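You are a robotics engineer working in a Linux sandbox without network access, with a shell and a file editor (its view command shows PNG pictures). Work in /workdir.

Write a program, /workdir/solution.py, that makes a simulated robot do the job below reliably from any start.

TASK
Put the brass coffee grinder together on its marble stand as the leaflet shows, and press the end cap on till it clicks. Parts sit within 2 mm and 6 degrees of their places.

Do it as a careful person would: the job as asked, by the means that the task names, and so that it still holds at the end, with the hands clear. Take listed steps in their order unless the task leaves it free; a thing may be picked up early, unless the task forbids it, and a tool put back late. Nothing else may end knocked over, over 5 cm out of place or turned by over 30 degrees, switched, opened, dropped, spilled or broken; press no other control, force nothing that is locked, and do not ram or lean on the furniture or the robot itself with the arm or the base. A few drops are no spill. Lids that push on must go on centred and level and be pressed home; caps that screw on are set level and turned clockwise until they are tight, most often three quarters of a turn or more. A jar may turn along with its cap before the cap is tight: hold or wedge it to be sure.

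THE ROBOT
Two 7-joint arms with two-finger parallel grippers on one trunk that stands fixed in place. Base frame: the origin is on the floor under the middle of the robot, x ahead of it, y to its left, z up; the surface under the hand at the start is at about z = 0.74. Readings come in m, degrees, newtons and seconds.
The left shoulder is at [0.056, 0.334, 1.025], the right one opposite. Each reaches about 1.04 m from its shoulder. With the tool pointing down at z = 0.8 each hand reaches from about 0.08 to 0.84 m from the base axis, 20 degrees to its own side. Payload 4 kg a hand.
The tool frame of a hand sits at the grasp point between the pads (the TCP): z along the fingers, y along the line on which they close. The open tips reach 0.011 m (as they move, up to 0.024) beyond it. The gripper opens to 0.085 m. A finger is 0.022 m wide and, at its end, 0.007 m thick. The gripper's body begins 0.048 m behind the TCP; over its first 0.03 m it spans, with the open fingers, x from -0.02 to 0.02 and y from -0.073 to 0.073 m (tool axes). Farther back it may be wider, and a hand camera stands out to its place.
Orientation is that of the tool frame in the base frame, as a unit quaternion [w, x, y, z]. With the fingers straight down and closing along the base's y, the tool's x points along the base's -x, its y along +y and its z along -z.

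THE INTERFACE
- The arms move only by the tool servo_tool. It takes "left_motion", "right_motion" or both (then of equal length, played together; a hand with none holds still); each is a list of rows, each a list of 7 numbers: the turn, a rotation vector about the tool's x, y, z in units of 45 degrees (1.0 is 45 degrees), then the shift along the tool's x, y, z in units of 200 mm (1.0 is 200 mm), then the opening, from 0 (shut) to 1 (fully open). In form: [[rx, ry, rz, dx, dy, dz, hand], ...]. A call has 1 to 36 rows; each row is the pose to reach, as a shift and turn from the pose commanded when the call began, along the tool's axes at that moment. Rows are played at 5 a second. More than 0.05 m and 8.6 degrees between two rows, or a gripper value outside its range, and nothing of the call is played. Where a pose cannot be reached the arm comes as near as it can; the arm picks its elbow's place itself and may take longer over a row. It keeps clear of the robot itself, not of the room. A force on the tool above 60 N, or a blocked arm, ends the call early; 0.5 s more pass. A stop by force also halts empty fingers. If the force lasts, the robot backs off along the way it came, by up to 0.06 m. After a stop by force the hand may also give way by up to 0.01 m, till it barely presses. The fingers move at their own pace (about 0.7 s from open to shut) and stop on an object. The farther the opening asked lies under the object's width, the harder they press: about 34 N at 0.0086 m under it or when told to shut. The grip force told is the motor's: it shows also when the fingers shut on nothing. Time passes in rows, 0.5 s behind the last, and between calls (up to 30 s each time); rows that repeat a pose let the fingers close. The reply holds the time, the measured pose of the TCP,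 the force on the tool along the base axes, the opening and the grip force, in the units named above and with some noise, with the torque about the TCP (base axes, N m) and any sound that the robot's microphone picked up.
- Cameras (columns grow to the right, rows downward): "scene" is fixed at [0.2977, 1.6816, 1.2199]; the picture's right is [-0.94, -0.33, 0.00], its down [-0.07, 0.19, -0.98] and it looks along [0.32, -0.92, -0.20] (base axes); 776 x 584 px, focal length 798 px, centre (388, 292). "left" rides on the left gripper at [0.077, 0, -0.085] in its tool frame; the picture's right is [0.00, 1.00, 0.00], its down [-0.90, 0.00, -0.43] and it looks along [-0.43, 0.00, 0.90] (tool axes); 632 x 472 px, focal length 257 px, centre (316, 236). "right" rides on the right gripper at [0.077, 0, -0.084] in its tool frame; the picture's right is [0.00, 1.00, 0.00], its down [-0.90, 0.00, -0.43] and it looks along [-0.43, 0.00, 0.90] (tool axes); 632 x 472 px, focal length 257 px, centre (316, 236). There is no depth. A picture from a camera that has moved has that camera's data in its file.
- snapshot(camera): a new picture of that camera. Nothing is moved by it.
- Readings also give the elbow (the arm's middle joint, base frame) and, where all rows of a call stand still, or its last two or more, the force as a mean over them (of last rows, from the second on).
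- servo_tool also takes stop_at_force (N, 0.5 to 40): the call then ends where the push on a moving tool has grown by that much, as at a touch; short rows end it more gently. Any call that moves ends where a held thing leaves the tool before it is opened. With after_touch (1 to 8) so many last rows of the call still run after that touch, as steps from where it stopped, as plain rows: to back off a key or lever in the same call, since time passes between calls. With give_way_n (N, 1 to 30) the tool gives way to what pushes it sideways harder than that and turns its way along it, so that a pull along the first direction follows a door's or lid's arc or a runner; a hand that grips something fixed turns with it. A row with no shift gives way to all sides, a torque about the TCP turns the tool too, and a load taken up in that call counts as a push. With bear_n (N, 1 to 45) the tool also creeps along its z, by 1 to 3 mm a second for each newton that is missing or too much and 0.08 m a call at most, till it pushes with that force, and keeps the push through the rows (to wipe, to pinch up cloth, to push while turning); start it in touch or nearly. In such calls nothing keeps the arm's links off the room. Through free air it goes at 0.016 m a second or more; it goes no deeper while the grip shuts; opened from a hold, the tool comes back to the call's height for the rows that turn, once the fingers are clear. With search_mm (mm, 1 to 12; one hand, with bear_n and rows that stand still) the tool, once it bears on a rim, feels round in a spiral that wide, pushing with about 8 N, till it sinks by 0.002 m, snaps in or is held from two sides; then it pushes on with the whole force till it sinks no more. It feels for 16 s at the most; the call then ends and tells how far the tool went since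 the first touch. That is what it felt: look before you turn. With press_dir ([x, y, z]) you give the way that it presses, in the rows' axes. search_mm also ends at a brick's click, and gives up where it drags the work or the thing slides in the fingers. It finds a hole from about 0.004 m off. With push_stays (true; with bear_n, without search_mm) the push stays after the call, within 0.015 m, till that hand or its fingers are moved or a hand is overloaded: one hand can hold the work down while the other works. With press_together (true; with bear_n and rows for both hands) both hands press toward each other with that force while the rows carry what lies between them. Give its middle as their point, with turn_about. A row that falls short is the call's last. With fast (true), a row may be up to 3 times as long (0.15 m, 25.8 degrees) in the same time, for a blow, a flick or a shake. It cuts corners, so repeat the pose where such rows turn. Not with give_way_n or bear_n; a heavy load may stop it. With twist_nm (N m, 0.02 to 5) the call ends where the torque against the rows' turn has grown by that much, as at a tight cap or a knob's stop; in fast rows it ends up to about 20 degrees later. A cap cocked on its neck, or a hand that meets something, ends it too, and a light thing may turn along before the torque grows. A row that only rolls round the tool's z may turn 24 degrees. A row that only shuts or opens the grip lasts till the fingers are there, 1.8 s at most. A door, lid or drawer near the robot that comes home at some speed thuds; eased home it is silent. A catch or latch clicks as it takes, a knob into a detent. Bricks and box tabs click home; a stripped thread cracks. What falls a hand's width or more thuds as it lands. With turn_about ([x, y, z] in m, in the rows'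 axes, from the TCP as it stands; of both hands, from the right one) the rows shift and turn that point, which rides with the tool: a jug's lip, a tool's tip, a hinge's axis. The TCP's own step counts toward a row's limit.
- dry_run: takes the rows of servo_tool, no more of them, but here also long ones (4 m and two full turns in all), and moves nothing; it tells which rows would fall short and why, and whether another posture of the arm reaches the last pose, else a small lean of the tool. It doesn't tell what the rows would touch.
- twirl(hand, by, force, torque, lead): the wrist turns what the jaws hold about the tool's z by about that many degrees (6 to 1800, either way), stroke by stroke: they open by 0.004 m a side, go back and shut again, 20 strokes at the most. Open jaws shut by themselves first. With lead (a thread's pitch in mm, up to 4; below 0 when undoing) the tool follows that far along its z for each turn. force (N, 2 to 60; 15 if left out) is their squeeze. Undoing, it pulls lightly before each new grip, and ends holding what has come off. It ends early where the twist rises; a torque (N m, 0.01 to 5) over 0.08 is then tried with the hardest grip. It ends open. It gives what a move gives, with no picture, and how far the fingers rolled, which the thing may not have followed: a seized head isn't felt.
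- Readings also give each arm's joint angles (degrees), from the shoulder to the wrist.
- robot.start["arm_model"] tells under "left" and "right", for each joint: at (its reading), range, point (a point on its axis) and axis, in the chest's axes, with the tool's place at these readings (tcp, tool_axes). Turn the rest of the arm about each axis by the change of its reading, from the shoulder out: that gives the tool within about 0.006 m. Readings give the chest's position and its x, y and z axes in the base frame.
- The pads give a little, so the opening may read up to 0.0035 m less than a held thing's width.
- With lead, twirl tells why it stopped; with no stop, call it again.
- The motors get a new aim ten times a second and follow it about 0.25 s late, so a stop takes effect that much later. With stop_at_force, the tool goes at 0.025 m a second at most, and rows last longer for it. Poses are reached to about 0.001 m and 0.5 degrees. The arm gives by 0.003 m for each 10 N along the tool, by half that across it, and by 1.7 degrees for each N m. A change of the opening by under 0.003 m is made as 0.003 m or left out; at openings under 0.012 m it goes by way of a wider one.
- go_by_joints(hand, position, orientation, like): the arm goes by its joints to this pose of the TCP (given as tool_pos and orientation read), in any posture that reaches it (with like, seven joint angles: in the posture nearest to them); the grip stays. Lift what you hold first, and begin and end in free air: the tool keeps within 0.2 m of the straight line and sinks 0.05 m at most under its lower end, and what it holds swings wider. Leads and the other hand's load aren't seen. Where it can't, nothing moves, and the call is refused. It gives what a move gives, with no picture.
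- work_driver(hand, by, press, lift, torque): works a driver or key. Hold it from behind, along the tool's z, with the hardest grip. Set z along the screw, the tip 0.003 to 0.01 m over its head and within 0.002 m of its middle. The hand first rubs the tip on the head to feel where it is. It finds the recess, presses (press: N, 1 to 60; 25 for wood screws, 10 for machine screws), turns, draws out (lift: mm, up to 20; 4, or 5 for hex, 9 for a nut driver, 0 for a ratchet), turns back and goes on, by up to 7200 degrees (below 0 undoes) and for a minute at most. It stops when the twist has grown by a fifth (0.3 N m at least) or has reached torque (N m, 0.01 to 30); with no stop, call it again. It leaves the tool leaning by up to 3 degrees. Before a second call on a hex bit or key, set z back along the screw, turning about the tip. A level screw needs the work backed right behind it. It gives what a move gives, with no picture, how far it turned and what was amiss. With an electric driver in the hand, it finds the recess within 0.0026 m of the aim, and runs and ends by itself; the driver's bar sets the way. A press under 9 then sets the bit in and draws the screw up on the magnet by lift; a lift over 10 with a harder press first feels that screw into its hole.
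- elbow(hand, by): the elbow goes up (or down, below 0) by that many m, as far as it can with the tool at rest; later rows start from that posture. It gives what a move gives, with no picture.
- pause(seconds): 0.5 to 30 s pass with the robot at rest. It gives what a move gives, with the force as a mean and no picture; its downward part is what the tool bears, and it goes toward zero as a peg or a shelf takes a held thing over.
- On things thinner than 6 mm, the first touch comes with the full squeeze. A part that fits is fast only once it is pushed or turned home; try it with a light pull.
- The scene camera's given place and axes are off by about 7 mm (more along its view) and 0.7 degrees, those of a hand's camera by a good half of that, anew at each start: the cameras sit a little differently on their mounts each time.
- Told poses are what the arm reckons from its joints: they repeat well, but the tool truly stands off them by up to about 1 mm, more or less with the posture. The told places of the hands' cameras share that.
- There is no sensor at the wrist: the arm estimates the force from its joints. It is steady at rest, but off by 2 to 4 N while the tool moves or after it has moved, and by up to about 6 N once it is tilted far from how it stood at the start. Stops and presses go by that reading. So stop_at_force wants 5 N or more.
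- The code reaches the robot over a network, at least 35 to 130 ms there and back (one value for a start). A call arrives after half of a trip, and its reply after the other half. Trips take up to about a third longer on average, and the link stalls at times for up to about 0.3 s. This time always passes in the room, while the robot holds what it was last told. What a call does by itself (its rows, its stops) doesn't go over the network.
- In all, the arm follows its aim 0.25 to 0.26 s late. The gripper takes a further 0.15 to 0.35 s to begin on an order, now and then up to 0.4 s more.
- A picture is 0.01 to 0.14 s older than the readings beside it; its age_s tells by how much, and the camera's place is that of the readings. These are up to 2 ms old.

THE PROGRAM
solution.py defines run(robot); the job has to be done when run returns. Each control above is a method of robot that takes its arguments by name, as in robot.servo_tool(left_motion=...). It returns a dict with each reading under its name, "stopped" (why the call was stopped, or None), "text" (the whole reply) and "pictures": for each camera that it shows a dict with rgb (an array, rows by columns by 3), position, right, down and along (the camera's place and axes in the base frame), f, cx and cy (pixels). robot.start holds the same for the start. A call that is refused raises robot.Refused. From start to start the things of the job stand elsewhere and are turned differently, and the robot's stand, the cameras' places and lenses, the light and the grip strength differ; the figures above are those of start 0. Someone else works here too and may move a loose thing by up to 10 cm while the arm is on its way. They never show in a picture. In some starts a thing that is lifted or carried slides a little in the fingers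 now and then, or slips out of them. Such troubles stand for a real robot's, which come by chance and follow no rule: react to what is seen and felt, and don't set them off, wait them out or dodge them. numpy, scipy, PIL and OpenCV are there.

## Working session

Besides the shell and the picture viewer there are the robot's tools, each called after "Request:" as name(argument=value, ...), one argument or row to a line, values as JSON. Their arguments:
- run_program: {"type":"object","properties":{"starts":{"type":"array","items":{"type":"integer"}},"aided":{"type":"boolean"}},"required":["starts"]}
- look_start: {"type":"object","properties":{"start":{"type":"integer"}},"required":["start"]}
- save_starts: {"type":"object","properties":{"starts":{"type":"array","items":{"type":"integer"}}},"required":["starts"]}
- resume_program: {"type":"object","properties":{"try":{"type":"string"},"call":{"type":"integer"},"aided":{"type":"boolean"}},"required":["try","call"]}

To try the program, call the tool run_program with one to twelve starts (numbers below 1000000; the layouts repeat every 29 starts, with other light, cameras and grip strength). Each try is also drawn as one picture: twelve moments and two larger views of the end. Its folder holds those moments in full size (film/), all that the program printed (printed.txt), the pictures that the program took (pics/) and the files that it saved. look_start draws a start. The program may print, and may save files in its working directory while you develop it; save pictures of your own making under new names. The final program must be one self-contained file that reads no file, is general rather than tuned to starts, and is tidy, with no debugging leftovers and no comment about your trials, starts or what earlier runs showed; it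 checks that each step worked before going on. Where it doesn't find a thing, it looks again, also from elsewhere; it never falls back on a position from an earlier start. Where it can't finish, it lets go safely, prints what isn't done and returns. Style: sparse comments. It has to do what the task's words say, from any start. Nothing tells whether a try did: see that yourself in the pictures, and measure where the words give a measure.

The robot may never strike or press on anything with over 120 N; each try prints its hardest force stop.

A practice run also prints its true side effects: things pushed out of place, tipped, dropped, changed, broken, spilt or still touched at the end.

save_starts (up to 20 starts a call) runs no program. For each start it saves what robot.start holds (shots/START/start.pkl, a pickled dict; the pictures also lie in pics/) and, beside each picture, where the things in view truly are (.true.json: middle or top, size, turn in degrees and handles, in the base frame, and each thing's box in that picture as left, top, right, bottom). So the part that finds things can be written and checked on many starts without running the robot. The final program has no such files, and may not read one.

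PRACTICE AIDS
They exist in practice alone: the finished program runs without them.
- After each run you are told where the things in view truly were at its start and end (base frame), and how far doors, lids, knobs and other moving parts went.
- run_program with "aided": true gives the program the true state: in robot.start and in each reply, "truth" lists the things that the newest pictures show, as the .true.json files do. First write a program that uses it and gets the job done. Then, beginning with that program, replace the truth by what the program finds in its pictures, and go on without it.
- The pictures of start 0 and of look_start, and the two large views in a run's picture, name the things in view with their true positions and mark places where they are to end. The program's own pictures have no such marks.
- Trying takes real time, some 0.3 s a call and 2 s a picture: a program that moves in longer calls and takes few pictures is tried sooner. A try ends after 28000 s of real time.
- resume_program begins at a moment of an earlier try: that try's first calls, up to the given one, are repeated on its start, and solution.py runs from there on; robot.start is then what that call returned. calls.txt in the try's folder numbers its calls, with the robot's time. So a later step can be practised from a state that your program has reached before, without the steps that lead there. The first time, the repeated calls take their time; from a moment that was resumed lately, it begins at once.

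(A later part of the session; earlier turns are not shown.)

```bash
cd /workdir && cat src/f_*.py src/g_*.py
```

```text
# The arms

class Chain:
    """An arm's kinematics, for many postures at once."""

    def __init__(self, start, name):
        model, chest = start["arm_model"][name], Pose(start["chest position"], np.transpose(start["chest axes"]))
        self.zero, self.limits = np.array(model["at"]), np.array(model["range"])
        self.points, self.axes = chest.to_world(np.array(model["point"])), unit(np.array(model["axis"])) @ chest.R.T
        self.tool = chest @ Pose(model["tcp"], np.transpose(model["tool_axes"]))
        self.shoulder = self.points[1]

    def forward(self, q):
        """Tool places and axes, and each joint's point and axis."""
        R, shift, points, axes = np.tile(np.eye(3), (len(q), 1, 1)), 0, [], []
        for point, axis, change in zip(self.points, self.axes, (q - self.zero).T):
            points.append(R @ point + shift)
            axes.append(R @ axis)
            R = R @ spin(axis, change)
            shift = points[-1] - R @ point
        return R @ self.tool.p + shift, R @ self.tool.R, np.stack(points, 1), np.stack(axes, 1)

    def refine(self, p, R, q, rounds=25):
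        """Postures near q that reach the poses with the third joint kept, and whether they do."""
        q, free = np.array(q, float), [0, 1, 3, 4, 5, 6]
        misses, active = np.ones(len(q)), np.arange(len(q))
        for _ in range(rounds):
            at, axes_at, points, axes = self.forward(q[active])
            error = np.c_[p[active] - at, 0.3 * rotvec(R[active] @ axes_at.transpose(0, 2, 1))]
            misses[active] = np.linalg.norm(error, axis=1)
            go_on = misses[active] > 0.3 * MM
            J = np.concatenate([np.cross(axes, at[:, None] - points), 0.3 * axes], 2)[go_on][:, free]
            active = active[go_on]
            if not len(active):
                break
            step = np.linalg.solve(J @ J.transpose(0, 2, 1) + 2e-4 * np.eye(6), J @ error[go_on, :, None])[..., 0]
            q[np.ix_(active, free)] += np.degrees(step / np.maximum(1, np.abs(step).max(1, keepdims=True) / 0.6))
        return q, misses < MM

    def strain(self, q):
        """A cost that grows near joint limits and singular postures."""
        room = np.minimum(q - self.limits[:, 0], self.limits[:, 1] - q)
        room[:, 5] = np.minimum(room[:, 5], np.abs(q[:, 5]) - 3)
        room[:, 3] -= 6
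        return np.where(room.min(1) > 5, (np.maximum(0, 30 - room) ** 2).sum(1) / 400, np.inf)

    def solve(self, poses, side, now):
        """For each pose the easiest posture to get to from now, and its cost."""
        swivels = np.array([-25, -55, 5])
        p = np.repeat([pose.p for pose in poses], len(swivels), 0)
        R = np.repeat([pose.R for pose in poses], len(swivels), 0)
        out = p - 0.31 * R[:, :, 2] - self.shoulder
        radial = side * np.degrees(np.arctan2(out[:, 1], out[:, 0]))
        heading = side * np.degrees(np.arctan2(-R[:, 0, 1], R[:, 1, 1]))
        q = np.tile([0.0, 35, 0, 80, 0, 60, 0], (len(p), 1))
        q[:, 2] = np.tile(swivels, len(poses))
        q[:, 0], q[:, 6] = -radial - 0.5 * q[:, 2], wrap(180 + radial - heading)
        q, reached = self.refine(p, R, q)
        flipped = wrap(q[:, 5]) < 0
        q[flipped, 4:] = q[flipped, 4:] * [1, -1, 1] + [180, 0, 180]
        if flipped.any():
            q[flipped], reached[flipped] = self.refine(p[flipped], R[flipped], q[flipped], 8)
        q = wrap(q)
        cost = self.strain(q) + np.abs(q[:, 2] - swivels[0]) / 80 + np.abs(q - now).max(1) / 150
        cost += np.maximum(0, np.abs(q[:, 4]) - 70) / 60 + (q[:, 6] > 60)
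        cost = np.where(reached & (q[:, 1] > -30), cost, np.inf).reshape(len(poses), -1)
        best = cost.argmin(1) + len(swivels) * np.arange(len(poses))
        return q[best], cost.min(1)

    def follow(self, q, poses):
        """The postures that carry on from q through the poses, or None."""
        path = [q]
        for pose in poses:
            q, reached = self.refine(pose.p[None], pose.R[None], path[-1][None])
            if not reached[0] or np.isinf(self.strain(q)[0]) or np.abs(q[0] - path[-1]).max() > 70:
                return None
            path.append(q[0])
        return path[1:]


class Arm:
    def __init__(self, start, name):
        self.name, self.side = name, 1 if name == "left" else -1
        self.chain, self.mount = Chain(start, name), MOUNT
        self.opening, self.middle = FULL_OPEN, 0.0
        self.held, self.in_hand = None, None
        self.read(start)

    def read(self, reply):
        w, x, y, z = reply[self.name + "_orientation"]
        self.tool = Pose(reply[self.name + "_tool_pos"], Rotation.from_quat([x, y, z, w]).as_matrix())
        self.q = np.array(reply[self.name + "_joint angles"], float)
        self.width = reply[self.name + "_grip_width"]
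        self.force = np.array(reply[self.name + "_contact_force"], float)

    def solve(self, poses):
        """Postures and costs; reaching over to the other arm's side of the work costs more."""
        postures, costs = self.chain.solve(poses, self.side, self.q)
        back = np.array([pose.to_world(np.array([0.04, 0, -0.2]))[1] for pose in poses])
        return postures, costs + np.maximum(0, 0.03 - self.side * (back - self.middle)) / 0.06

    def rows(self, path, step, hold):
        """Servo rows along straight lines through the poses."""
        rows, last, back = [], self.tool, self.tool.inverse()
        for pose in path:
            turned = np.degrees(np.linalg.norm(rotvec(last.R.T @ pose.R)))
            count = int(max(np.linalg.norm(pose.p - last.p) / step, turned / 7.5)) + 1
            for k in range(1, count + 1):
                local = back @ last.blend(pose, k / count)
                rows.append([*np.degrees(rotvec(local.R)) / 45, *local.p / 0.2, self.opening / FULL_OPEN])
            last = pose
        return np.array(rows + rows[-1:] * hold).tolist()

    def links(self, q):
        """Points along the middle of the forearm and wrist."""
        joints = self.chain.forward(np.atleast_2d(q))[2]
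        t = np.linspace(0, 1, 5)[:, None, None]
        return np.vstack([joints[:, 3] + t * (joints[:, 5] - joints[:, 3]),
                          joints[:, 5] + t * (joints[:, 6] - joints[:, 5])]).transpose(1, 0, 2)
class Rig:
    """Both arms, and what is known of the things they move among."""

    def __init__(self, robot):
        self.robot = robot
        self.arms = [Arm(robot.start, name) for name in ("left", "right")]
        self.things, self.parking = {}, False
        self.clutter = np.zeros((0, 3))

    def other(self, arm):
        return self.arms[arm is self.arms[0]]

    def call(self, control, **arguments):
        try:
            reply = getattr(self.robot, control)(**arguments)
        except self.robot.Refused as refusal:
            raise Trouble(f"{control} was refused: {refusal}")
        for arm in self.arms:
            arm.read(reply)
        return reply

    def check_hold(self, arm):
        if arm.held and arm.width < arm.held.width - 0.005:
            step, arm.held = arm.held, None
            self.things.pop(step.part, None)
            raise Trouble(f"the {step.part.name} slipped out of the fingers")

    def finish(self, arm, reply):
        """Ends a move through free air, which nothing should have stopped."""
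        if reply["stopped"]:
            self.call("pause", seconds=1.0)
        self.check_hold(arm)
        if reply["stopped"]:
            raise Trouble(f"the {arm.name} arm was stopped: {reply['stopped']}")

    def servo(self, arm, rows, **options):
        motion, other = {arm.name + "_motion": rows}, self.other(arm)
        if np.any(np.array(rows)[:, :6]) and not self.apart(arm, arm.q, other.q, 0.3) and not self.parking:
            text = self.robot.dry_run(**motion)["text"]
            if "other arm" in text:
                self.note(text)
                self.park(other)
        reply = self.call("servo_tool", **motion, **options)
        if any("out of reach" in key for key in reply):
            self.check_hold(arm)
            raise Trouble(f"the {arm.name} arm fell short")
        return reply

    def move(self, arm, *path, step=0.03):
        path = list(path)
        while len(arm.rows(path, step, 1)) > 36:
            self.move(arm, path.pop(0) if len(path) > 1 else arm.tool.blend(path[0], 0.5), step=step)
        self.finish(arm, self.servo(arm, arm.rows(path, step, 1)))

    def feel(self, arm, goal, force=6, step=0.003):
        """Goes straight to the goal or to a touch; returns the way that was left."""
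        step = max(step, np.linalg.norm(goal.p - arm.tool.p) / 33)
        reply = self.servo(arm, arm.rows([goal], step, 1), stop_at_force=force)
        if reply["stopped"]:
            self.call("pause", seconds=0.6)
        self.check_hold(arm)
        return np.linalg.norm(goal.p - arm.tool.p)

    def grip(self, arm, opening):
        arm.opening = min(opening, FULL_OPEN)
        self.servo(arm, [[0.0] * 6 + [arm.opening / FULL_OPEN]] * 3)

    def look(self, arm):
        picture = self.robot.snapshot(camera=arm.name)["pictures"][arm.name]
        return View(picture, arm.tool @ arm.mount, [(a.tool, a.width) for a in self.arms])

    def floor(self, points):
        if BOARD not in self.things:
            return np.full(np.shape(points)[:-1], TABLE + BOARD.height)
        inside = np.abs(self.things[BOARD].to_local(points)[..., :2]) < BOARD.boxes[1][0, :2]
        return TABLE + BOARD.height * inside.all(-1)

    def obstacles(self, *but):
        hulls = [pose.to_world(shape.hull) for shape, pose in self.things.items() if shape not in but]
        return np.vstack(hulls + [self.clutter])

    def occluders(self, *but):
        return [(shape, pose) for shape, pose in self.things.items() if shape not in but + (BOARD,)]

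    def gap(self, tool, width, points, load=None, far=0.03):
        """How near a hand, or its load, comes to the points or to the surface below."""
        centres, halves = hand_boxes(width)
        halves[4:] += 3 * MM
        bodies = [(tool, centres, halves)] + ([(tool @ load[1], *load[0].boxes)] if load else [])
        least = far
        for pose, centres, halves in bodies:
            corners = pose.to_world(centres[:, None] + halves[:, None] * CORNERS)
            least = min(least, box_gap(pose.to_local(points), centres, halves, far),
                        (corners[..., 2] - self.floor(corners)).min() + 1.3 * MM)
        return least

    def hand_points(self, tool, width):
        return tool.to_world(np.vstack([box_edges(*box, 0.02) for box in zip(*hand_boxes(width))]))

    def apart(self, arm, q, other_q, margin=0.14):
        """Whether the forearms and wrists keep clear of each other."""
        mine, theirs = arm.links(q).reshape(-1, 1, 3), self.other(arm).links(other_q).reshape(-1, 3)
        return np.linalg.norm(mine - theirs, axis=2).min() > margin

    def route(self, arm, goal, posture, mind_other=True):
        """A clear way to the goal: straight out, across by the joints through some postures, straight in."""
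        other, points = self.other(arm), self.obstacles()
        if mind_other:
            points = np.vstack([points, self.hand_points(other.tool, other.width)])
        load = (arm.held.part, arm.in_hand) if arm.held else None
        width = arm.width if arm.held else max(arm.width, arm.opening)

        def gap(tool):
            return self.gap(tool, width, points, load)

        def exits(tool, q):
            """Poses that a straight line reaches: its length, the pose, its posture and its gap."""
            inward, margin = unit(flat(arm.chain.shoulder - tool.p)), min(0.012, gap(tool) - 3 * MM)
            out = [(0, tool, q, gap(tool))]
            for k, way in enumerate((EZ, EZ + 0.6 * inward, EZ + 1.5 * inward - tool.axis, -tool.axis)):
                last = q
                for length in np.arange(1, 9) * 0.035:
                    end = tool + length * unit(way)
                    postures = arm.chain.follow(last, [end])
                    if not postures or min(gap(end), gap(end + -0.017 * unit(way))) < margin:
                        break
                    last = postures[0]
                    out.append((length + 0.02 * k, end, last, gap(end)))
            return sorted(out, key=lambda option: option[0])

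        def clear(a, b):
            sweep = np.linspace(a[2], b[2], int(np.abs(b[2] - a[2]) @ [4, 3, 3, 3, 2, 2, 1] / 8) + 3)
            p, R, _, _ = arm.chain.forward(sweep)
            margins = np.min([end[3] - 4 * MM + 0.2 * np.linalg.norm(p - end[1].p, axis=1) for end in (a, b)], 0)
            return ((not mind_other or self.apart(arm, sweep, other.q)) and p[:, 0].min() > 0.25
                    and all(gap(Pose(p[k], R[k])) > min(0.025, margins[k]) for k in np.argsort(p[:, 2])))

        starts, ends = exits(arm.tool, arm.q), exits(goal, posture)
        pairs = sorted(itertools.product(starts, ends), key=lambda pair: pair[0][0] + pair[1][0])
        for a, b in pairs[:40] + pairs[40:400:6]:
            if clear(a, b):
                return a[1], [b[2]]
        for elbow in (75, 95):
            q = np.r_[(arm.q[0] + posture[0]) / 2, 15, -25, elbow, (arm.q[4:] + posture[4:]) / 2]
            via = 0, Pose(*[value[0] for value in arm.chain.forward(q[None])[:2]]), q, 0.03
            a, b = (next((end for end in side if clear(end, via)), None) for side in (starts, ends))
            if a and b:
                return a[1], [q, b[2]]
        return None

    def travel(self, arm, goal, posture=None):
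        """Takes a hand through free air to the goal, clearing the other one away if need be."""
        if posture is None:
            (posture,), (cost,) = arm.solve([goal])
            if np.isinf(cost):
                raise Trouble(f"the {arm.name} arm cannot reach there")
        route = self.route(arm, goal, posture) if self.apart(arm, posture, self.other(arm).q, 0.19) or self.parking else None
        if route is None and not self.parking:
            self.park(self.other(arm))
            route = self.route(arm, goal, posture)
        if route is None:
            raise Trouble(f"the {arm.name} arm has no clear way")
        start, postures = route
        if np.linalg.norm(start.p - arm.tool.p) > 2 * MM or (not arm.held and abs(arm.width - arm.opening) > 0.004):
            self.move(arm, start, step=0.04)
        for q in postures:
            self.swing_to(arm, q)
        if np.linalg.norm(goal.p - arm.tool.p) > 2 * MM or angle(goal.axis, arm.tool.axis) > 1:
            self.move(arm, goal, step=0.04)

    def swing_to(self, arm, posture):
        """Goes by the joints, in stages where the tool would stray far from a straight line."""
        sweep = np.linspace(arm.q, posture, 2 * int(np.abs(posture - arm.q).max() / 30) + 3)
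        p, R, _, _ = arm.chain.forward(sweep)
        if np.abs(posture - arm.q).max() < 5:
            return self.move(arm, Pose(p[-1], R[-1]))
        astray = np.linalg.norm(p - np.linspace(p[0], p[-1], len(p)), axis=1).max()
        if astray > 0.15 or p[:, 2].min() < min(p[0, 2], p[-1, 2]) - 0.035:
            self.swing_to(arm, sweep[len(sweep) // 2])
            return self.swing_to(arm, posture)
        x, y, z, w = Rotation.from_matrix(R[-1]).as_quat().tolist()
        try:
            reply = self.call("go_by_joints", hand=arm.name, position=p[-1].tolist(), orientation=[w, x, y, z],
                              like=posture.tolist())
        except Trouble:
            self.move(arm, *[Pose(*pose) for pose in zip(p[1:], R[1:])])
        else:
            self.finish(arm, reply)

    def park(self, arm):
        self.parking = True
        try:
            self.travel(arm, Pose([0.42, 0.42 * arm.side, 1.06], leaning(-80 * arm.side, 0)))
        finally:
            self.parking = False

    def vantages(self, arm, target, distances, slants):
        """Tool poses whose camera sees the target, at (elevation, lean) slants, with postures and costs."""
        tools, costs = [], []
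        for k, distance in enumerate(distances):
            for (n, (elevation, lean)), heading in itertools.product(enumerate(slants), HEADINGS):
                R = leaning(heading, lean)
                eye = target - distance * (spin(EZ, heading) @ spin(EY, elevation) @ EX)
                tools.append(Pose(eye - R @ arm.mount.p, R))
                costs.append(0.4 * k + 0.2 * n)
        postures, strain = arm.solve(tools)
        return tools, postures, strain + costs

    def view_from(self, arm, target, distances, slants, across=None, busy=()):
        """Brings a camera to see the target, if asked across a direction and clear of the other hand's work."""
        tools, postures, costs = self.vantages(arm, target, distances, slants)
        if across is not None:
            costs = costs + [3 * (unit(flat(target - t.to_world(arm.mount.p))) @ across) ** 2 for t in tools]
        points = np.vstack([self.obstacles()] + [self.hand_points(tool, width) for tool, width, _ in busy])
        for k in np.argsort(costs)[:np.isfinite(costs).sum()]:
            if (self.gap(tools[k], FULL_OPEN, points) > 0.02
                    and (not busy or self.apart(arm, postures[k], [q for *_, q in busy]))
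                    and self.route(arm, tools[k], postures[k], mind_other=False)):
                arm.opening = FULL_OPEN
                self.travel(arm, tools[k], postures[k])
                return True
        return False
```

```bash
cd /workdir && cat src/h_*.py src/i_*.py
```

```text
LEANS = (0, 15, 30, 45, 60, 75, 90, 105, 120, 135, 150, 165, 180, -15, -30, -45, -60, -75, -90, -120, -150)
BACK_OFF = 0.065


def pad_places(step, lean):
    """Places (ahead of the axis, up it) for the tips' middle, with the worth and the depth of each grip."""
    low, high = step.band
    ups = np.arange(low - 0.008, high + 0.0081, max(0.5 * MM, (high - low) / 16))
    places = np.array(list(itertools.product(np.arange(-14, 14.1, 1) * MM, ups)))
    R = leaning(0, lean)[[0, 2]]
    touch = np.stack([0 * places[:, :1] + np.zeros(16), np.linspace(low, high, 16) + 0 * places[:, :1]], -1)
    across, along = np.moveaxis((touch - places[:, None]) @ R[:, [0, 2]], -1, 0)
    margin = np.minimum(0.011 - np.abs(across), np.minimum(-along, 0.035 + along))
    worth = np.minimum(1, np.clip(margin / 0.004, 0, 1).mean(1) * (high - low) / min(high - low, 0.018))
    worth = worth + 0.2 * np.minimum(margin.max(1), 0.009) / 0.009 - np.abs(places[:, 1] - low) * 0.5
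    order = np.argsort(-worth)[:(margin.max(1) > 1.2 * MM).sum()]
    return places[order], worth[order], places[order, 1] - 0.011 * abs(np.sin(np.radians(lean)))


class Planner(Rig):
    """Chooses grasps, and the poses in which a held part is put down."""

    def grasps(self, step, pose, to_seat):
        """Tool poses in the part's frame that keep the hand off the surface, with their costs."""
        centres, halves = hand_boxes(step.width)
        halves[4:] += 3 * MM
        corners = (centres[:, None] + halves[:, None] * CORNERS).reshape(-1, 3) - fingertip(step.width) * EZ
        out = []
        for lean in LEANS:
            places, worth, lowest = pad_places(step, lean)
            if to_seat:
                places, worth = places[lowest >= step.lowest], worth[lowest >= step.lowest]
            for heading in HEADINGS:
                R = leaning(heading, lean)
                if (pose.R @ R)[2, 2] > -0.2:
                    continue
                tips = places[:, :1] * toward(heading) + places[:, 1:] * EZ
                hand = corners @ (pose.R @ R).T
                hand = pose.to_world(tips)[:, None] + hand[hand[:, 2] < hand[:, 2].min() + 0.013]
                free = np.flatnonzero((hand[..., 2] - self.floor(hand)).min(1) > 1.25 * MM)
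                if len(free):
                    k = free[0]
                    cost = 3 * (1.2 - worth[k]) + (abs(lean - step.lean) / 45 + (lean < 0)) * to_seat
                    key = lean, tuple(places[k].round(4)), heading % step.period if step.period else 0
                    out.append((cost, Pose(tips[k] - fingertip(step.width) * R[:, 2], R), key))
        return out

    def can_take(self, step, pose, grasp, points):
        tool, own = pose @ grasp, grasp.to_local(step.part.hull)
        centres, halves = hand_boxes(step.width)
        if box_gap(own, centres[4:], halves[4:]) < 3 * MM or box_gap(own, centres[:4], halves[:4]) < -0.6 * MM:
            return False
        if self.gap(tool, step.width, points) < 2.5 * MM:
            return False
        points = np.vstack([points, pose.to_world(step.part.hull)])
        return all(self.gap(tool + -back * tool.axis, step.wide, points) > 2.5 * MM + back / 8
                   for back in np.linspace(0, BACK_OFF, 4))

    def choose_grasp(self, step, pose, destination):
        """The best hand, grasp and posture for which destination(arm, part in hand) finds a way."""
        grasps = self.grasps(step, pose, destination == self.seating)
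        if not grasps:
            return None
        tools, options = [pose @ grasp for _, grasp, _ in grasps], []
        for arm in self.arms:
            postures, strain = arm.solve(tools)
            options += [(strain[k] + grasps[k][0], k, arm, postures[k]) for k in np.flatnonzero(np.isfinite(strain))]
        points, takeable, ways, best, least = self.obstacles(step.part), {}, {}, None, np.inf
        for cost, k, arm, posture in sorted(options, key=lambda option: option[0]):
            if cost + 0.2 > least:
                break
            _, grasp, key = grasps[k]
            if k not in takeable:
                takeable[k] = self.can_take(step, pose, grasp, points)
            if not takeable[k]:
                continue
            if (arm, key) not in ways:
                ways[arm, key] = destination(arm, step, grasp.inverse())
            way = ways[arm, key]
            if way and cost + way[0] < least:
                near = tools[k] + -BACK_OFF * tools[k].axis
                postures = arm.chain.follow(posture, [near, tools[k] + 0.04 * EZ])
                if postures:
                    best, least = (arm, grasp, near, postures[0]), cost + way[0]
        return best

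    def seat(self, step):
        return self.things[STAND] + step.seat * EZ

    def clear_height(self, step):
        """How far over its seat a part's foot is clear of all that stands on the stand."""
        tip = STEPS[2].seat + SPINDLE.height if STEPS.index(step) > 2 else step.entry
        return tip + 0.012 - step.seat

    def lowering(self, arm, step, in_hand, parts, rise, points, extra=0.0):
        """Of the part's poses, the easiest that the hand can come down to and leave: cost, pose, postures."""
        tools = [part @ in_hand.inverse() for part in parts]
        postures, costs = arm.solve([tool + rise * EZ for tool in tools])
        costs = costs + extra + arm.solve(tools)[1] / 2
        for k in np.argsort(costs)[:np.isfinite(costs).sum()]:
            tool, loose = tools[k], step.width + 0.014
            left = np.vstack([points, parts[k].to_world(step.part.hull)])
            if (all(self.gap(tool + h * EZ, step.width, points) > 0.3 * MM for h in np.linspace(0, rise, 7))
                    and self.gap(tool, loose, points) > 2 * MM
                    and all(self.gap(tool + -b * tool.axis, loose, left) > 2 * MM for b in (0.02, 0.04, BACK_OFF))):
                path = arm.chain.follow(postures[k], [tool + rise / 2 * EZ, tool, tool + -BACK_OFF * tool.axis])
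                if path:
                    return costs[k], parts[k], [postures[k]] + path
        return None

    def seating(self, arm, step, in_hand):
        """A way to bring the held part down on its seat. The crank is to point to the right."""
        seat = self.seat(step) + step.drop * EZ
        if step.period:
            yaws = -90 + np.arange(0, 360, step.period)
        else:
            yaws = HEADINGS - bearing(np.cross(EZ, in_hand.R[1]))
        parts = [Pose(seat.p, spin(EZ, yaw)) for yaw in yaws]
        return self.lowering(arm, step, in_hand, parts, self.clear_height(step) + 0.012, self.obstacles(step.part))

    def free_spots(self, step, near):
        """Level places with room for the hand, the nearest first."""
        spots = np.array([[x, y, 0] for x in np.arange(0.40, 0.76, 0.02) for y in np.arange(-0.44, 0.45, 0.02)])
        spots[:, 2] = self.floor(spots)
        reach = np.abs(step.part.hull[:, :2]).max() + 0.025
        level = np.all([self.floor(spots + reach * toward(h)) == spots[:, 2] for h in range(0, 360, 45)], 0)
        points = self.obstacles(step.part, BOARD)[::5, :2]
        room = np.array([np.linalg.norm(points - spot[:2], axis=1).min() for spot in spots])
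        cost = np.linalg.norm(flat(spots - near), axis=1) + 6 * np.maximum(0, 0.11 - room) + abs(spots[:, 0] - 0.56)
        usable = level & (room > reach + 0.02)
        return spots[usable][np.argsort(cost[usable])]

    def resting(self, arm, step, in_hand, spots):
        """A way to put the held part down on a free spot, as nearly upright as the hand allows."""
        closing, points = unit(flat(in_hand.R[1])), self.obstacles(step.part)
        for tilt in (0, 12, 25, 40, 55, 70, 90):
            for spot in spots:
                parts = []
                for sign in (1, -1)[:1 + (tilt > 0)]:
                    R = spin(closing, sign * tilt)
                    foot = spot + (0.5 * MM - (step.part.hull @ R[2]).min()) * EZ
                    if (R @ in_hand.R.T)[2, 2] < -0.15:
                        parts += [Pose(foot, spin(EZ, yaw) @ R) for yaw in HEADINGS]
                way = parts and self.lowering(arm, step, in_hand, parts, 0.04, points, tilt / 8)
                if way:
                    return way
        return None
SEARCH_ORDER = [STAND, CUP, BARREL, BLACK, COPPER, RING, LID, CRANK, SPINDLE, COLLAR, CAP]
SLENDER = (CRANK, SPINDLE)
SURE = 0.65


def mosaic(views, points, mix):
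    """The mean of what the views show at the points, and how many of them do."""
    total = sum(sample(view.paint(mix), view.project(points)) for view in views)
    return total[..., 0] / (total[..., 1] + 0.01), total[..., 1]


class Finder(Planner):
    """Finds the things on the table."""

    def note(self, *a):
        pass

    def overview(self, arm, ys):
        views = []
        for y in ys:
            arm.opening = FULL_OPEN
            self.travel(arm, Pose([0.6, y, 0.99], leaning(-80 * arm.side, 0)))
            views.append(self.look(arm))
        return views

    def find_board(self, views):
        pose, shifts = Pose([0.68, 0, TABLE]), grid((130, 200, 0), 2.5)
        outline = BOARD.outline(EZ, 0.03)
        outline, scores = outline[outline[:, 2] > BOARD.height - MM], 0
        for k, sign in itertools.product((0, 1), (-1, 1)):
            edge = outline[np.isclose(outline[:, k] * sign, BOARD.boxes[1][0, k])]
            scores += sweep(views, pose.to_world(edge[:, :3]), edge[:, 3:6], shifts, 1.0)
        return fit(views, BOARD, pose + shifts[scores.argmax()], freedom([3, 3, 0], 0, 1))

    def table_grid(self):
        """Places on and around the board."""
        x, y = np.meshgrid(np.arange(-0.33, 0.21, 0.004), np.arange(-0.6, 0.52, 0.004), indexing="ij")
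        points = self.things[BOARD].to_world(np.dstack([x, y, 0 * x]))
        points[..., 2] = self.floor(points)
        return points

    def likely_spots(self, views, shape, near, reach):
        """The places that are most of the part's colour and not taken by something else."""
        points = self.table_grid() + min(shape.height / 2, shape.radius) * EZ
        paint, seen = mosaic(views, points, shape.patches[0][0])
        seen, size = np.minimum(seen, 1), shape.radius / 0.004 * (1.2 if shape is CRANK else 0.6)
        inner, outer = (cv2.GaussianBlur(paint * seen, (0, 0), s) / (cv2.GaussianBlur(seen, (0, 0), s) + 0.05)
                        for s in (size, 2.5 * size))
        heat = inner - outer
        if shape is STAND:
            around = toward(np.arange(0, 360, 20))
            rims = np.vstack([around * 0.061, around * 0.0245]) + 0.015 * EZ
            heat = 0.2 * heat + sweep(views, rims, np.cross(EZ, flat(rims)) * 20, points, 2.0)
        peaks = (heat == cv2.dilate(heat, np.ones((9, 9)))) & (heat > 0.02) & (seen > 0.5)
        peaks &= np.linalg.norm(flat(points - near), axis=2) < reach
        spots = points[peaks][np.argsort(-heat[peaks])]
        if shape is SPINDLE:
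            spots = [self.things[HOLDER].p + shape.middle, *spots]
        return [spot for spot in spots[:40] if not self.taken(shape, spot)][:10]

    def taken(self, shape, point):
        return any(box_gap(pose.to_local(point[None]), *other.boxes) < 4 * MM
                   for other, pose in self.occluders(shape, HOLDER))

    def board_edge(self, point):
        """How far a point is inside the board's nearest edge, and the way out over it."""
        board = self.things[BOARD]
        local = board.to_local(point)[:2]
        inside = BOARD.boxes[1][0, :2] - np.abs(local)
        k = inside.argmin()
        return inside[k], np.sign(local[k]) * board.R[:, k]

    def stances(self, shape, spot):
        """The ways a part can stand, lean on the board's edge or lie at a spot, in groups."""
        def resting(R, floor=None):
            pose = Pose(spot - R @ shape.middle, R)
            hull = pose.to_world(shape.hull)
            return pose + -(hull[:, 2] - (floor or self.floor(hull))).min() * EZ

        inside, outward = self.board_edge(spot)
        floors = [TABLE, TABLE + BOARD.height] if abs(inside) < 0.012 else [self.floor(spot)]
        yaws = np.arange(-180, 180, 7.5 if shape in SLENDER else 15)
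        upright = spin(EZ, yaws if shape is CRANK else [0])
        lying = [spin(EZ, yaw) @ spin(EX, roll) for yaw in yaws for roll in (94 if shape is SPINDLE else 90, -90)[:1 + (shape is CRANK)]]
        groups = [[resting(R, floor) for R in upright for floor in floors]]
        if -np.abs(shape.hull[:, :2]).max() - 0.012 < inside < 0.008:
            tilts = (12,) if shape in (CRANK, STAND) else (12, 24, 36, 48)
            groups.append([resting(spin(np.cross(EZ, outward), tilt) @ R) for R in upright for tilt in tilts])
        if shape is not STAND:
            groups.append([resting(R, self.floor(spot)) for R in lying])
            groups.append([resting(R @ spin(EX, 180), self.floor(spot)) for R in upright[:shape is not CRANK]])
        return groups

    def snap(self, views, shape, pose, shifts):
        """Fits a part near a pose; returns a score and the pose."""
        others = self.occluders(shape)
        others = [o for o in others if np.linalg.norm(o[1].p - pose.p) < 0.15]
        scores = slide(views, shape, pose, shifts, others, 1.0) + 0.5 * contrast(views, shape, pose, shifts)
        pose = pose + shifts[scores.argmax()]
        level = min(pose.tilt, 180 - pose.tilt) < 0.1
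        yaw = 8 if shape in (CRANK, SPINDLE) or not level else 0
        pose = fit(views, shape, pose, freedom([3, 3, 0.3] if level else 3, 0 if level else 6, yaw), others)
        return likeness(views, shape, pose, others), pose

    def identify(self, views, shape, spot):
        """The best fitting stance of the part about a spot: score and pose."""
        views = sorted((v for v in views if in_sight(v, spot[None])[0]), key=lambda v: np.linalg.norm(v.camera.p - spot))[:3]
        found = []
        for k, group in enumerate(self.stances(shape, spot)):
            tried = []
            for pose in group:
                shifts = grid((16, 16, 0), 4) if shape.radius > 0.02 else grid((6, 6, 0), 3)
                if shape in SLENDER:
                    along = flat(pose.R @ shape.middle * [1, 1, 1]) if shape is SPINDLE else pose.R[:, 0] * 0.032
                    shifts = np.vstack([shifts + t * flat(along) for t in np.linspace(-1, 1, 7)])
                scores = contrast(views, shape, pose, shifts)
                tried.append((scores.max(), pose + shifts[scores.argmax()]))
            for colours, pose in sorted(tried, key=lambda option: -option[0])[:4]:
                if colours > 0.05:
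                    score, pose = self.snap(views, shape, pose, grid((5, 5, 0), 1))
                    found.append((score - 0.04 * (k > 0) - 0.03 * (pose.tilt > 120), pose))
        return max(found, key=lambda option: option[0], default=(0, None))

    def search(self, views, shape, near=np.zeros(3), reach=9.0):
        found = []
        for spot in self.likely_spots(views, shape, near, reach):
            score, pose = self.identify(views, shape, spot)
            if pose and not self.taken(shape, pose.to_world(shape.middle)):
                found.append((score, pose))
            if found and max(s for s, _ in found) > SURE + 0.3 * (len(found) < 3):
                break
        self.note('search', shape.name, [(round(float(s), 2), p.to_world(shape.middle)) for s, p in found])
        return max(found, key=lambda option: option[0], default=(0, None))
```

```bash
cd /workdir && cat src/j_*.py; echo ------; cat aid.py
```

```text
LOW_SLANTS = ((20, 35), (30, 25), (20, 50), (35, 10))


def fuse(values, views, points):
    """The level vector that best fits what each view shows of it; a view is surest across its line of sight."""
    total, weight = np.zeros(2), np.zeros((2, 2))
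    for value, view, point in zip(values, views, points):
        sight = (point - view.camera.p)[:2]
        W = (np.eye(2) - 0.97 * np.outer(unit(sight), unit(sight))) / (sight @ sight) ** 2
        total, weight = total + W @ value[:2], weight + W
    return np.r_[np.linalg.solve(weight, total), np.mean([value[2] for value in values])]


class Job(Finder):
    def __init__(self, robot):
        super().__init__(robot)
        self.placed = [STAND]

    def watch_seat(self, arm, step, in_hand, seated, postures):
        """Has the other hand's camera look across the seat, if there is room for it."""
        tool, lift = seated @ in_hand.inverse(), self.clear_height(step)
        busy = [(tool + lift * EZ, step.width, postures[0]), (tool, step.wide, postures[2]),
                (tool + -BACK_OFF * tool.axis, step.wide, postures[3])]
        target = self.things[STAND].p + step.entry * EZ
        across = unit(flat(target - tool.to_world(arm.mount.p)))
        helper = self.other(arm)
        sight = target - helper.tool.to_world(helper.mount.p)
        points = np.vstack([self.hand_points(tool, width) for tool, width, _ in busy])
        if (np.linalg.norm(sight) < 0.29 and abs(unit(flat(sight)) @ across) < 0.7 and helper.width > 0.07
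                and angle(sight, (helper.tool @ helper.mount).axis) < 22 and -0.6 < unit(sight)[2] < -0.1
                and self.gap(helper.tool, helper.width, points) > 0.015 and self.apart(helper, helper.q, postures)):
            return True
        return self.view_from(helper, target, (0.19, 0.23, 0.28), LOW_SLANTS, across, busy)

    def take(self, step, arm, grasp, pose):
        tool = pose @ grasp
        self.move(arm, tool + -0.022 * tool.axis)
        left = self.feel(arm, tool, force=8, step=0.005)
        if left < 3 * MM:
            self.grip(arm, 0)
        if left >= 3 * MM or abs(arm.width - step.width + MM) > 3.5 * MM:
            self.grip(arm, step.wide)
            self.move(arm, arm.tool + -BACK_OFF * arm.tool.axis)
            raise Trouble(f"the fingers did not close on the {step.part.name}")
        in_hand = arm.tool.inverse() @ pose
        in_hand.p[1] = 0
        arm.held, arm.in_hand = step, in_hand
        del self.things[step.part]
        self.move(arm, arm.tool + 0.04 * EZ, step=0.015)
        self.measure_hold(arm)

    def hold_freedom(self, arm):
        axes = arm.tool.R
        return np.vstack([freedom([3, 0.6, 3], 0, 0, axes), freedom(0, [1, 5], 1, axes)])

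    def fit_held(self, arm, view, expected, reach=4):
        """The held part's pose; it can have slid, or turned about the line the fingers close on."""
        part, free = arm.held.part, self.hold_freedom(arm)
        others, pivot = self.occluders(), arm.in_hand.to_local(EZ * 0.015)
        shifts, best, most = grid((reach, 0, reach), 0.7, arm.tool.R), expected, -np.inf
        for degrees in (0, -4, 4, -9, 9, -16, 16)[:3 if reach < 5 else None]:
            turned = moved(expected, np.r_[0, 0, 0, np.radians(degrees) * arm.tool.R[:, 1]], expected.to_world(pivot))
            scores = slide([view], part, turned, shifts, others) * (1 - 0.004 * abs(degrees))
            scores *= 1 - 0.03 * np.linalg.norm(shifts, axis=1) / MM
            if scores.max() > most:
                best, most = turned + shifts[scores.argmax()], scores.max()
        pose = fit([view], part, best, free, others, (3, 2, 1.5), pivot, expected)
        return pose, sum(support([view], part, pose, others))

    def measure_hold(self, arm):
        pose, score = self.fit_held(arm, self.look(arm), arm.tool @ arm.in_hand, reach=8)
        if score > 0.25:
            arm.in_hand = arm.tool.inverse() @ pose

    def fit_guide(self, view, shape, others):
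        pose, shifts = self.things[shape], grid((5, 5, 2), 0.8)
        scores = slide([view], shape, pose, shifts, others) * (1 - 0.15 * (shifts ** 2 @ [1, 1, 4]) / 0.005 ** 2 / 2)
        slender = shape is SPINDLE
        free = freedom([2, 2, 1], 0.6 * slender, 8 * slender)
        pose = fit([view], shape, pose + shifts[scores.argmax()], free, others, (3, 2, 1.5))
        return pose, sum(support([view], shape, pose, others))

    def compare(self, arm, step, watchers):
        """Sees where the seat is and, from that, where the held part is. Returns the seat."""
        expected = arm.tool @ arm.in_hand
        depth = step.entry - (self.things[step.guide].p - self.things[STAND].p)[2]
        views, guides, gaps, axes = [], [], [], []
        for watcher in watchers:
            view = self.look(watcher)
            guide, guide_score = self.fit_guide(view, step.guide, self.occluders(step.guide) + [(step.part, expected)])
            guide = guide.to_world(depth * EZ)
            shift = guide - guides[0] if guides else 0
            held, held_score = self.fit_held(arm, view, expected + shift)
            self.note('compare', view, guide, held, guide_score, held_score)
            if min(guide_score, held_score) > 0.2:
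                views, guides = views + [view], guides + [guide]
                gaps, axes = gaps + [held.p - guide], axes + [held.axis]
        if not views:
            raise Trouble(f"the seat of the {step.part.name} is not to be seen")
        guide, axis = fuse(guides, views, guides), unit(fuse(axes, views, guides))
        guide[2] = self.things[STAND].p[2] + step.entry
        held = Pose(guide + fuse(gaps, views, guides), swing(expected.axis, axis) @ expected.R)
        arm.in_hand = arm.tool.inverse() @ held
        return guide + (step.seat - step.entry) * EZ

    def align(self, arm, step, seated, watchers):
        """Hovers just over the seat's mouth until part and seat are in line; returns the seated pose."""
        hover = (step.entry - step.seat + 0.007) * EZ
        for _ in range(4):
            seated = Pose(self.compare(arm, step, watchers), seated.R)
            held = arm.tool @ arm.in_hand
            miss = np.linalg.norm(flat(held.p - seated.p))
            self.note('align', (held.p - seated.p - hover) * 1000, held.tilt)
            if miss < 0.7 * MM and held.tilt < 1:
                break
            self.move(arm, (seated + hover) @ arm.in_hand.inverse())
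        return seated

    def let_go(self, arm, pose):
        step, arm.held = arm.held, None
        self.things[step.part] = pose
        self.grip(arm, step.width + 0.014)
        self.move(arm, arm.tool + -BACK_OFF * arm.tool.axis, step=0.02)

    def insert(self, arm, step):
        way = self.seating(arm, step, arm.in_hand)
        if way is None:
            return self.put_down(arm)
        _, seated, postures = way
        seated = seated + -step.drop * EZ
        watchers = [arm] + [self.other(arm)] * self.watch_seat(arm, step, arm.in_hand, seated, postures)

        def tool_at(height):
            return (seated + height * EZ) @ arm.in_hand.inverse()

        clear, hover = self.clear_height(step), step.entry - step.seat + 0.007
        self.travel(arm, tool_at(clear + 0.012), postures[0])
        self.measure_hold(arm)
        self.move(arm, tool_at(clear + 0.005))
        for attempt in range(4):
            if self.feel(arm, tool_at(hover), step=0.005) < 2.5 * MM:
                seated = self.align(arm, step, seated, watchers)
                if step.part is CAP:
                    return self.press(arm, step, seated)
                left = self.feel(arm, tool_at(step.drop), step=0.002)
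                self.note('left', left * 1000, arm.force)
                for force in (15, 30, 45):
                    height = (arm.tool @ arm.in_hand).p[2] - seated.p[2]
                    if step.drop + 1.2 * MM < height < step.entry - step.seat - 2 * MM:
                        self.bear(arm, force)
                        self.note('height', ((arm.tool @ arm.in_hand).p - seated.p) * 1000)
                if (arm.tool @ arm.in_hand).p[2] - seated.p[2] < step.drop + 1.8 * MM or attempt == 1:
                    self.let_go(arm, seated)
                    self.placed.append(step.part)
                    return
            height = (arm.tool @ arm.in_hand).p[2] - seated.p[2]
            self.move(arm, arm.tool + (max(hover, height + 0.007) - height) * EZ, step=0.01)
            self.measure_hold(arm)
        self.move(arm, arm.tool + (clear + 0.012 - (arm.tool @ arm.in_hand).p[2] + seated.p[2]) * EZ, step=0.01)
        raise Trouble(f"the {step.part.name} does not go down on its seat")

    def bear(self, arm, force):
        rows = [[0.0] * 6 + [arm.opening / FULL_OPEN]] * 8
        reply = self.servo(arm, rows, bear_n=force, press_dir=(-arm.tool.R[2]).tolist())
        self.note('bear', force, reply['text'].replace('\n', ' | '))
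        return reply

    def press(self, arm, step, seated):
        goal = (seated + -0.006 * EZ) @ arm.in_hand.inverse()
        left = self.feel(arm, goal, step=0.002)
        self.note('cap touch', left, arm.force)
        for force in (15, 30, 45):
            reply = self.bear(arm, force)
            self.note('height', ((arm.tool @ arm.in_hand).p - seated.p) * 1000)
            if 'click' in reply['text']:
                break
        self.let_go(arm, seated)
        self.placed.append(step.part)

    def put_down(self, arm):
        step = arm.held
        way = self.resting(arm, step, arm.in_hand, self.free_spots(step, arm.tool.p)[:60:6])
        if way is None:
            raise Trouble(f"there is no place to put the {step.part.name} down")
        _, pose, postures = way
        self.travel(arm, (pose + 0.04 * EZ) @ arm.in_hand.inverse(), postures[0])
        self.measure_hold(arm)
        self.feel(arm, pose @ arm.in_hand.inverse())
        self.let_go(arm, arm.tool @ arm.in_hand)

    def fetch(self, step):
        """Picks the part up; returns the hand, and whether its grip will do for the seat."""
        for _ in range(5):
            pose = self.locate(step.part)
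            plan = self.choose_grasp(step, pose, self.seating)
            direct = plan is not None
            if not direct:
                spots = self.free_spots(step, pose.p)[:24:8]
                plan = self.choose_grasp(step, pose, lambda *hold: self.resting(*hold, spots))
            if plan is None:
                raise Trouble(f"the {step.part.name} cannot be gripped where it lies")
            arm, grasp, near, posture = plan
            self.note('plan', step.part.name, arm.name, direct, angle(grasp.axis, -EZ), posture)
            arm.opening = step.wide
            self.travel(arm, near, posture)
            seen = self.confirm(step.part, arm)
            if seen is not None and np.linalg.norm(seen.p - pose.p) < 0.008 and angle(seen.axis, pose.axis) < 8:
                self.take(step, arm, grasp, seen)
                return arm, direct
        raise Trouble(f"the {step.part.name} is never where it was last seen")

    def fit_part(self, step):
        for attempt in range(8):
            try:
                arm = next((a for a in self.arms if a.held), None)
                arm, direct = (arm, attempt % 3 < 2) if arm else self.fetch(step)
                if direct:
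                    self.insert(arm, step)
                else:
                    self.put_down(arm)
            except Trouble as trouble:
                print("Trying again:", trouble)
            if step.part in self.placed:
                return
        raise Trouble(f"the {step.part.name} could not be fitted")

    def level_stand(self):
        """Draws a stand that rests on the board's edge wholly onto the board, or off it, by its recess."""
        for _ in range(4):
            stand, board = self.locate(STAND), self.things[BOARD]
            local = board.to_local(stand.p)
            inside = BOARD.boxes[1][0, :2] - np.abs(local[:2])
            k = inside.argmin()
            inward, depth = -np.sign(local[k]) * board.R[:, k], inside[k]
            if stand.tilt < 2 and not -STAND.radius + MM < depth < 0.012:
                self.things[STAND] = Pose([*stand.p[:2], self.floor(stand.p)])
                return
            ends = [stand.p + (goal - depth) * inward for goal in (0.017, -STAND.radius - 0.003)]
            points = self.obstacles(STAND, BOARD)[:, :2]
            costs = [np.linalg.norm(end - stand.p) + (np.linalg.norm(points - end[:2], axis=1).min() < 0.066) for end in ends]
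            self.drag_stand(stand, ends[int(np.argmin(costs))])
        raise Trouble("the stand does not stand level")

    def drag_stand(self, stand, end):
        way, tip = unit(flat(end - stand.p)), fingertip(0)
        first = stand.to_world(0.021 * EZ)
        last = np.r_[end[:2], self.floor(end) + (0.021 if self.floor(end) > TABLE else 0.025)] + 0.0105 * way
        points, options = self.obstacles(STAND), []
        for arm in self.arms:
            tools = [Pose(first - tip * R[:, 2], R) for R in (leaning(h, lean) for lean in (0, 10) for h in HEADINGS)]
            postures, costs = arm.solve([tool + 0.06 * EZ for tool in tools])
            options += [(c, arm, t, q) for c, t, q in zip(costs, tools, postures) if np.isfinite(c)]
        for _, arm, tool, posture in sorted(options, key=lambda option: option[0]):
            path = [tool + 0.06 * EZ, tool, tool + (last - first)]
            if all(self.gap(pose, 0, points) > 0.006 for pose in path) and arm.chain.follow(posture, path):
                arm.opening = 0.03
                self.travel(arm, path[0], posture)
                seen = self.confirm(STAND, arm)
                if seen is None or np.linalg.norm(seen.p - stand.p) > 0.008:
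                    return
                self.grip(arm, 0)
                if self.feel(arm, tool + (seen.p - stand.p), step=0.005) < 3 * MM:
                    self.feel(arm, path[2], force=25)
                    self.move(arm, arm.tool + -0.006 * way)
                    self.things[STAND] = Pose(np.r_[end[:2], self.floor(end)])
                self.move(arm, arm.tool + 0.07 * EZ)
                self.grip(arm, FULL_OPEN)
                self.confirm(STAND, arm)
                return
        raise Trouble("the stand's recess is out of reach")

    def work(self):
        self.survey()
        for arm in self.arms:
            arm.middle = self.things[STAND].p[1]
        self.level_stand()
        for step in STEPS:
            self.fit_part(step)
        for arm in self.arms:
            self.park(arm)


def run(robot):
    Job(robot).work()
------
import pickle as _pickle, time as _time, traceback as _tb
np.set_printoptions(precision=2, suppress=True, linewidth=200)
_NAMES = dict(zip(['marble stand','grinder cup','black bearing','burr spindle','burr ring','grinder barrel','copper bearing','domed lid','red collar','grinder crank','end cap'], ORDER))
class Logged(Job):
    def __init__(self, robot):
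        self.truth = {}; self.clock = 0; self.log = []; self.tag = ''; self.ncall = 0
        outer = self
        class R:
            Refused = robot.Refused; start = robot.start
            def __getattr__(s, name):
                def f(**k):
                    r = getattr(robot, name)(**k); outer.ncall += 1
                    outer.clock = r.get('clock', outer.clock); outer.seen(r)
                    if r.get('stopped') or any('reach' in key and 'every row' not in key for key in r) or 'sound' in r['text'] or 'heard' in r['text']:
                        outer.note('  reply', name, r.get('stopped'), [(key, r[key]) for key in r if not key.startswith(('left_','right_','chest','pictures','truth','text','clock','stopped'))])
                    return r
                return f
        super().__init__(R()); self.seen(robot.start)
    def seen(self, r):
        t = r.get('truth') or []
        self.fresh = {x['name']: x for x in (t if isinstance(t, list) else t['things'])}
        self.truth.update(self.fresh)
    def note(self, *a):
        if a[0] == 'compare':
            _, view, guide, held, gs, hs = a
            a = ('  cmp', 'guide', guide*1000, 'held-guide', (held.p-guide)*1000, 'axis', np.degrees(held.axis[:2]), 'scores %.2f %.2f' % (gs, hs))
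        print(f'[{self.ncall} {self.clock:.0f}s]', *a, flush=True)
    def look(self, arm):
        v = super().look(arm)
        import traceback
        self.log.append(dict(n=self.ncall, tag=[f.name for f in traceback.extract_stack()[-4:-1]], arm=arm.name, png=cv2.imencode('.png', v.rgb)[1], f=v.f,
            cam=(v.camera.p, v.camera.R), hands=[(t.p, t.R, w) for t, w in v.hands], truth=dict(self.fresh),
            things={s.name: (p.p, p.R) for s, p in self.things.items()}, placed=[s.name for s in self.placed],
            held=[(a.name, a.held.part.name, a.in_hand.p, a.in_hand.R) for a in self.arms if a.held]))
        return v
    def let_go(self, arm, pose):
        name = arm.held.part.name
        super().let_go(arm, pose)
        if self.truth:
            self.look(arm); self.look(self.other(arm))
            key = [k for k, s in _NAMES.items() if s.name == name][0]
            self.note('released', name, 'expected', pose.p*1000, 'truth', self.truth.get(key), 'stand', self.truth['marble stand']['centre'])
    def call(self, *a, **k):
        self.nc = getattr(self, 'nc', 0) + 1
        if self.errors > 3: raise KeyboardInterrupt
        return super().call(*a, **k)
    errors = 0
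    def fit_part(self, step):
        self.note('=====', step.part.name)
        super().fit_part(step)
class Aided(Logged):
    def tpose(self, shape):
        t = self.truth[[k for k, s in _NAMES.items() if s is shape][0]]
        c = np.array(t['centre']); R = spin(EZ, t['yaw'] if shape in (CRANK, SPINDLE) else 0)
        if t['tilt'] > 1:
            R = spin(EY, -t['tilt']) @ R
            return Pose(c - R @ shape.middle, R)
        c[2] = t['foot_top_z'][0]
        return Pose(c - R @ [0.032 * (shape is CRANK), 0, 0], R)
    def survey(self):
        self.calibrate()
        for a in self.arms: self.park(a)
        for s in ORDER: self.things[s] = self.tpose(s)
        sp = self.things[SPINDLE].p
        self.things[BOARD] = Pose([sp[0]+0.015, sp[1]+0.16, TABLE]); self.things[HOLDER] = Pose([sp[0], sp[1], 0.752])
    def locate(self, shape):
        if shape not in self.things:
            for a in self.arms: self.look(a)
            self.robot.snapshot(camera='scene')
            self.things[shape] = self.tpose(shape)
        return self.things[shape]
    def confirm(self, shape, arm):
        self.look(arm); self.things[shape] = self.tpose(shape)
        return self.things[shape]
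_init = Trouble.__init__
def _count(s, *a):
    Logged.errors += 1; _init(s, *a)
Trouble.__init__ = _count
def run(robot):
    job = (Aided if AIDED else Logged)(robot)
    try: job.work()
    except BaseException: print(_tb.format_exc())
    _pickle.dump(job.log, open('log.pkl', 'wb'))
    print('cpu', _time.process_time())
```

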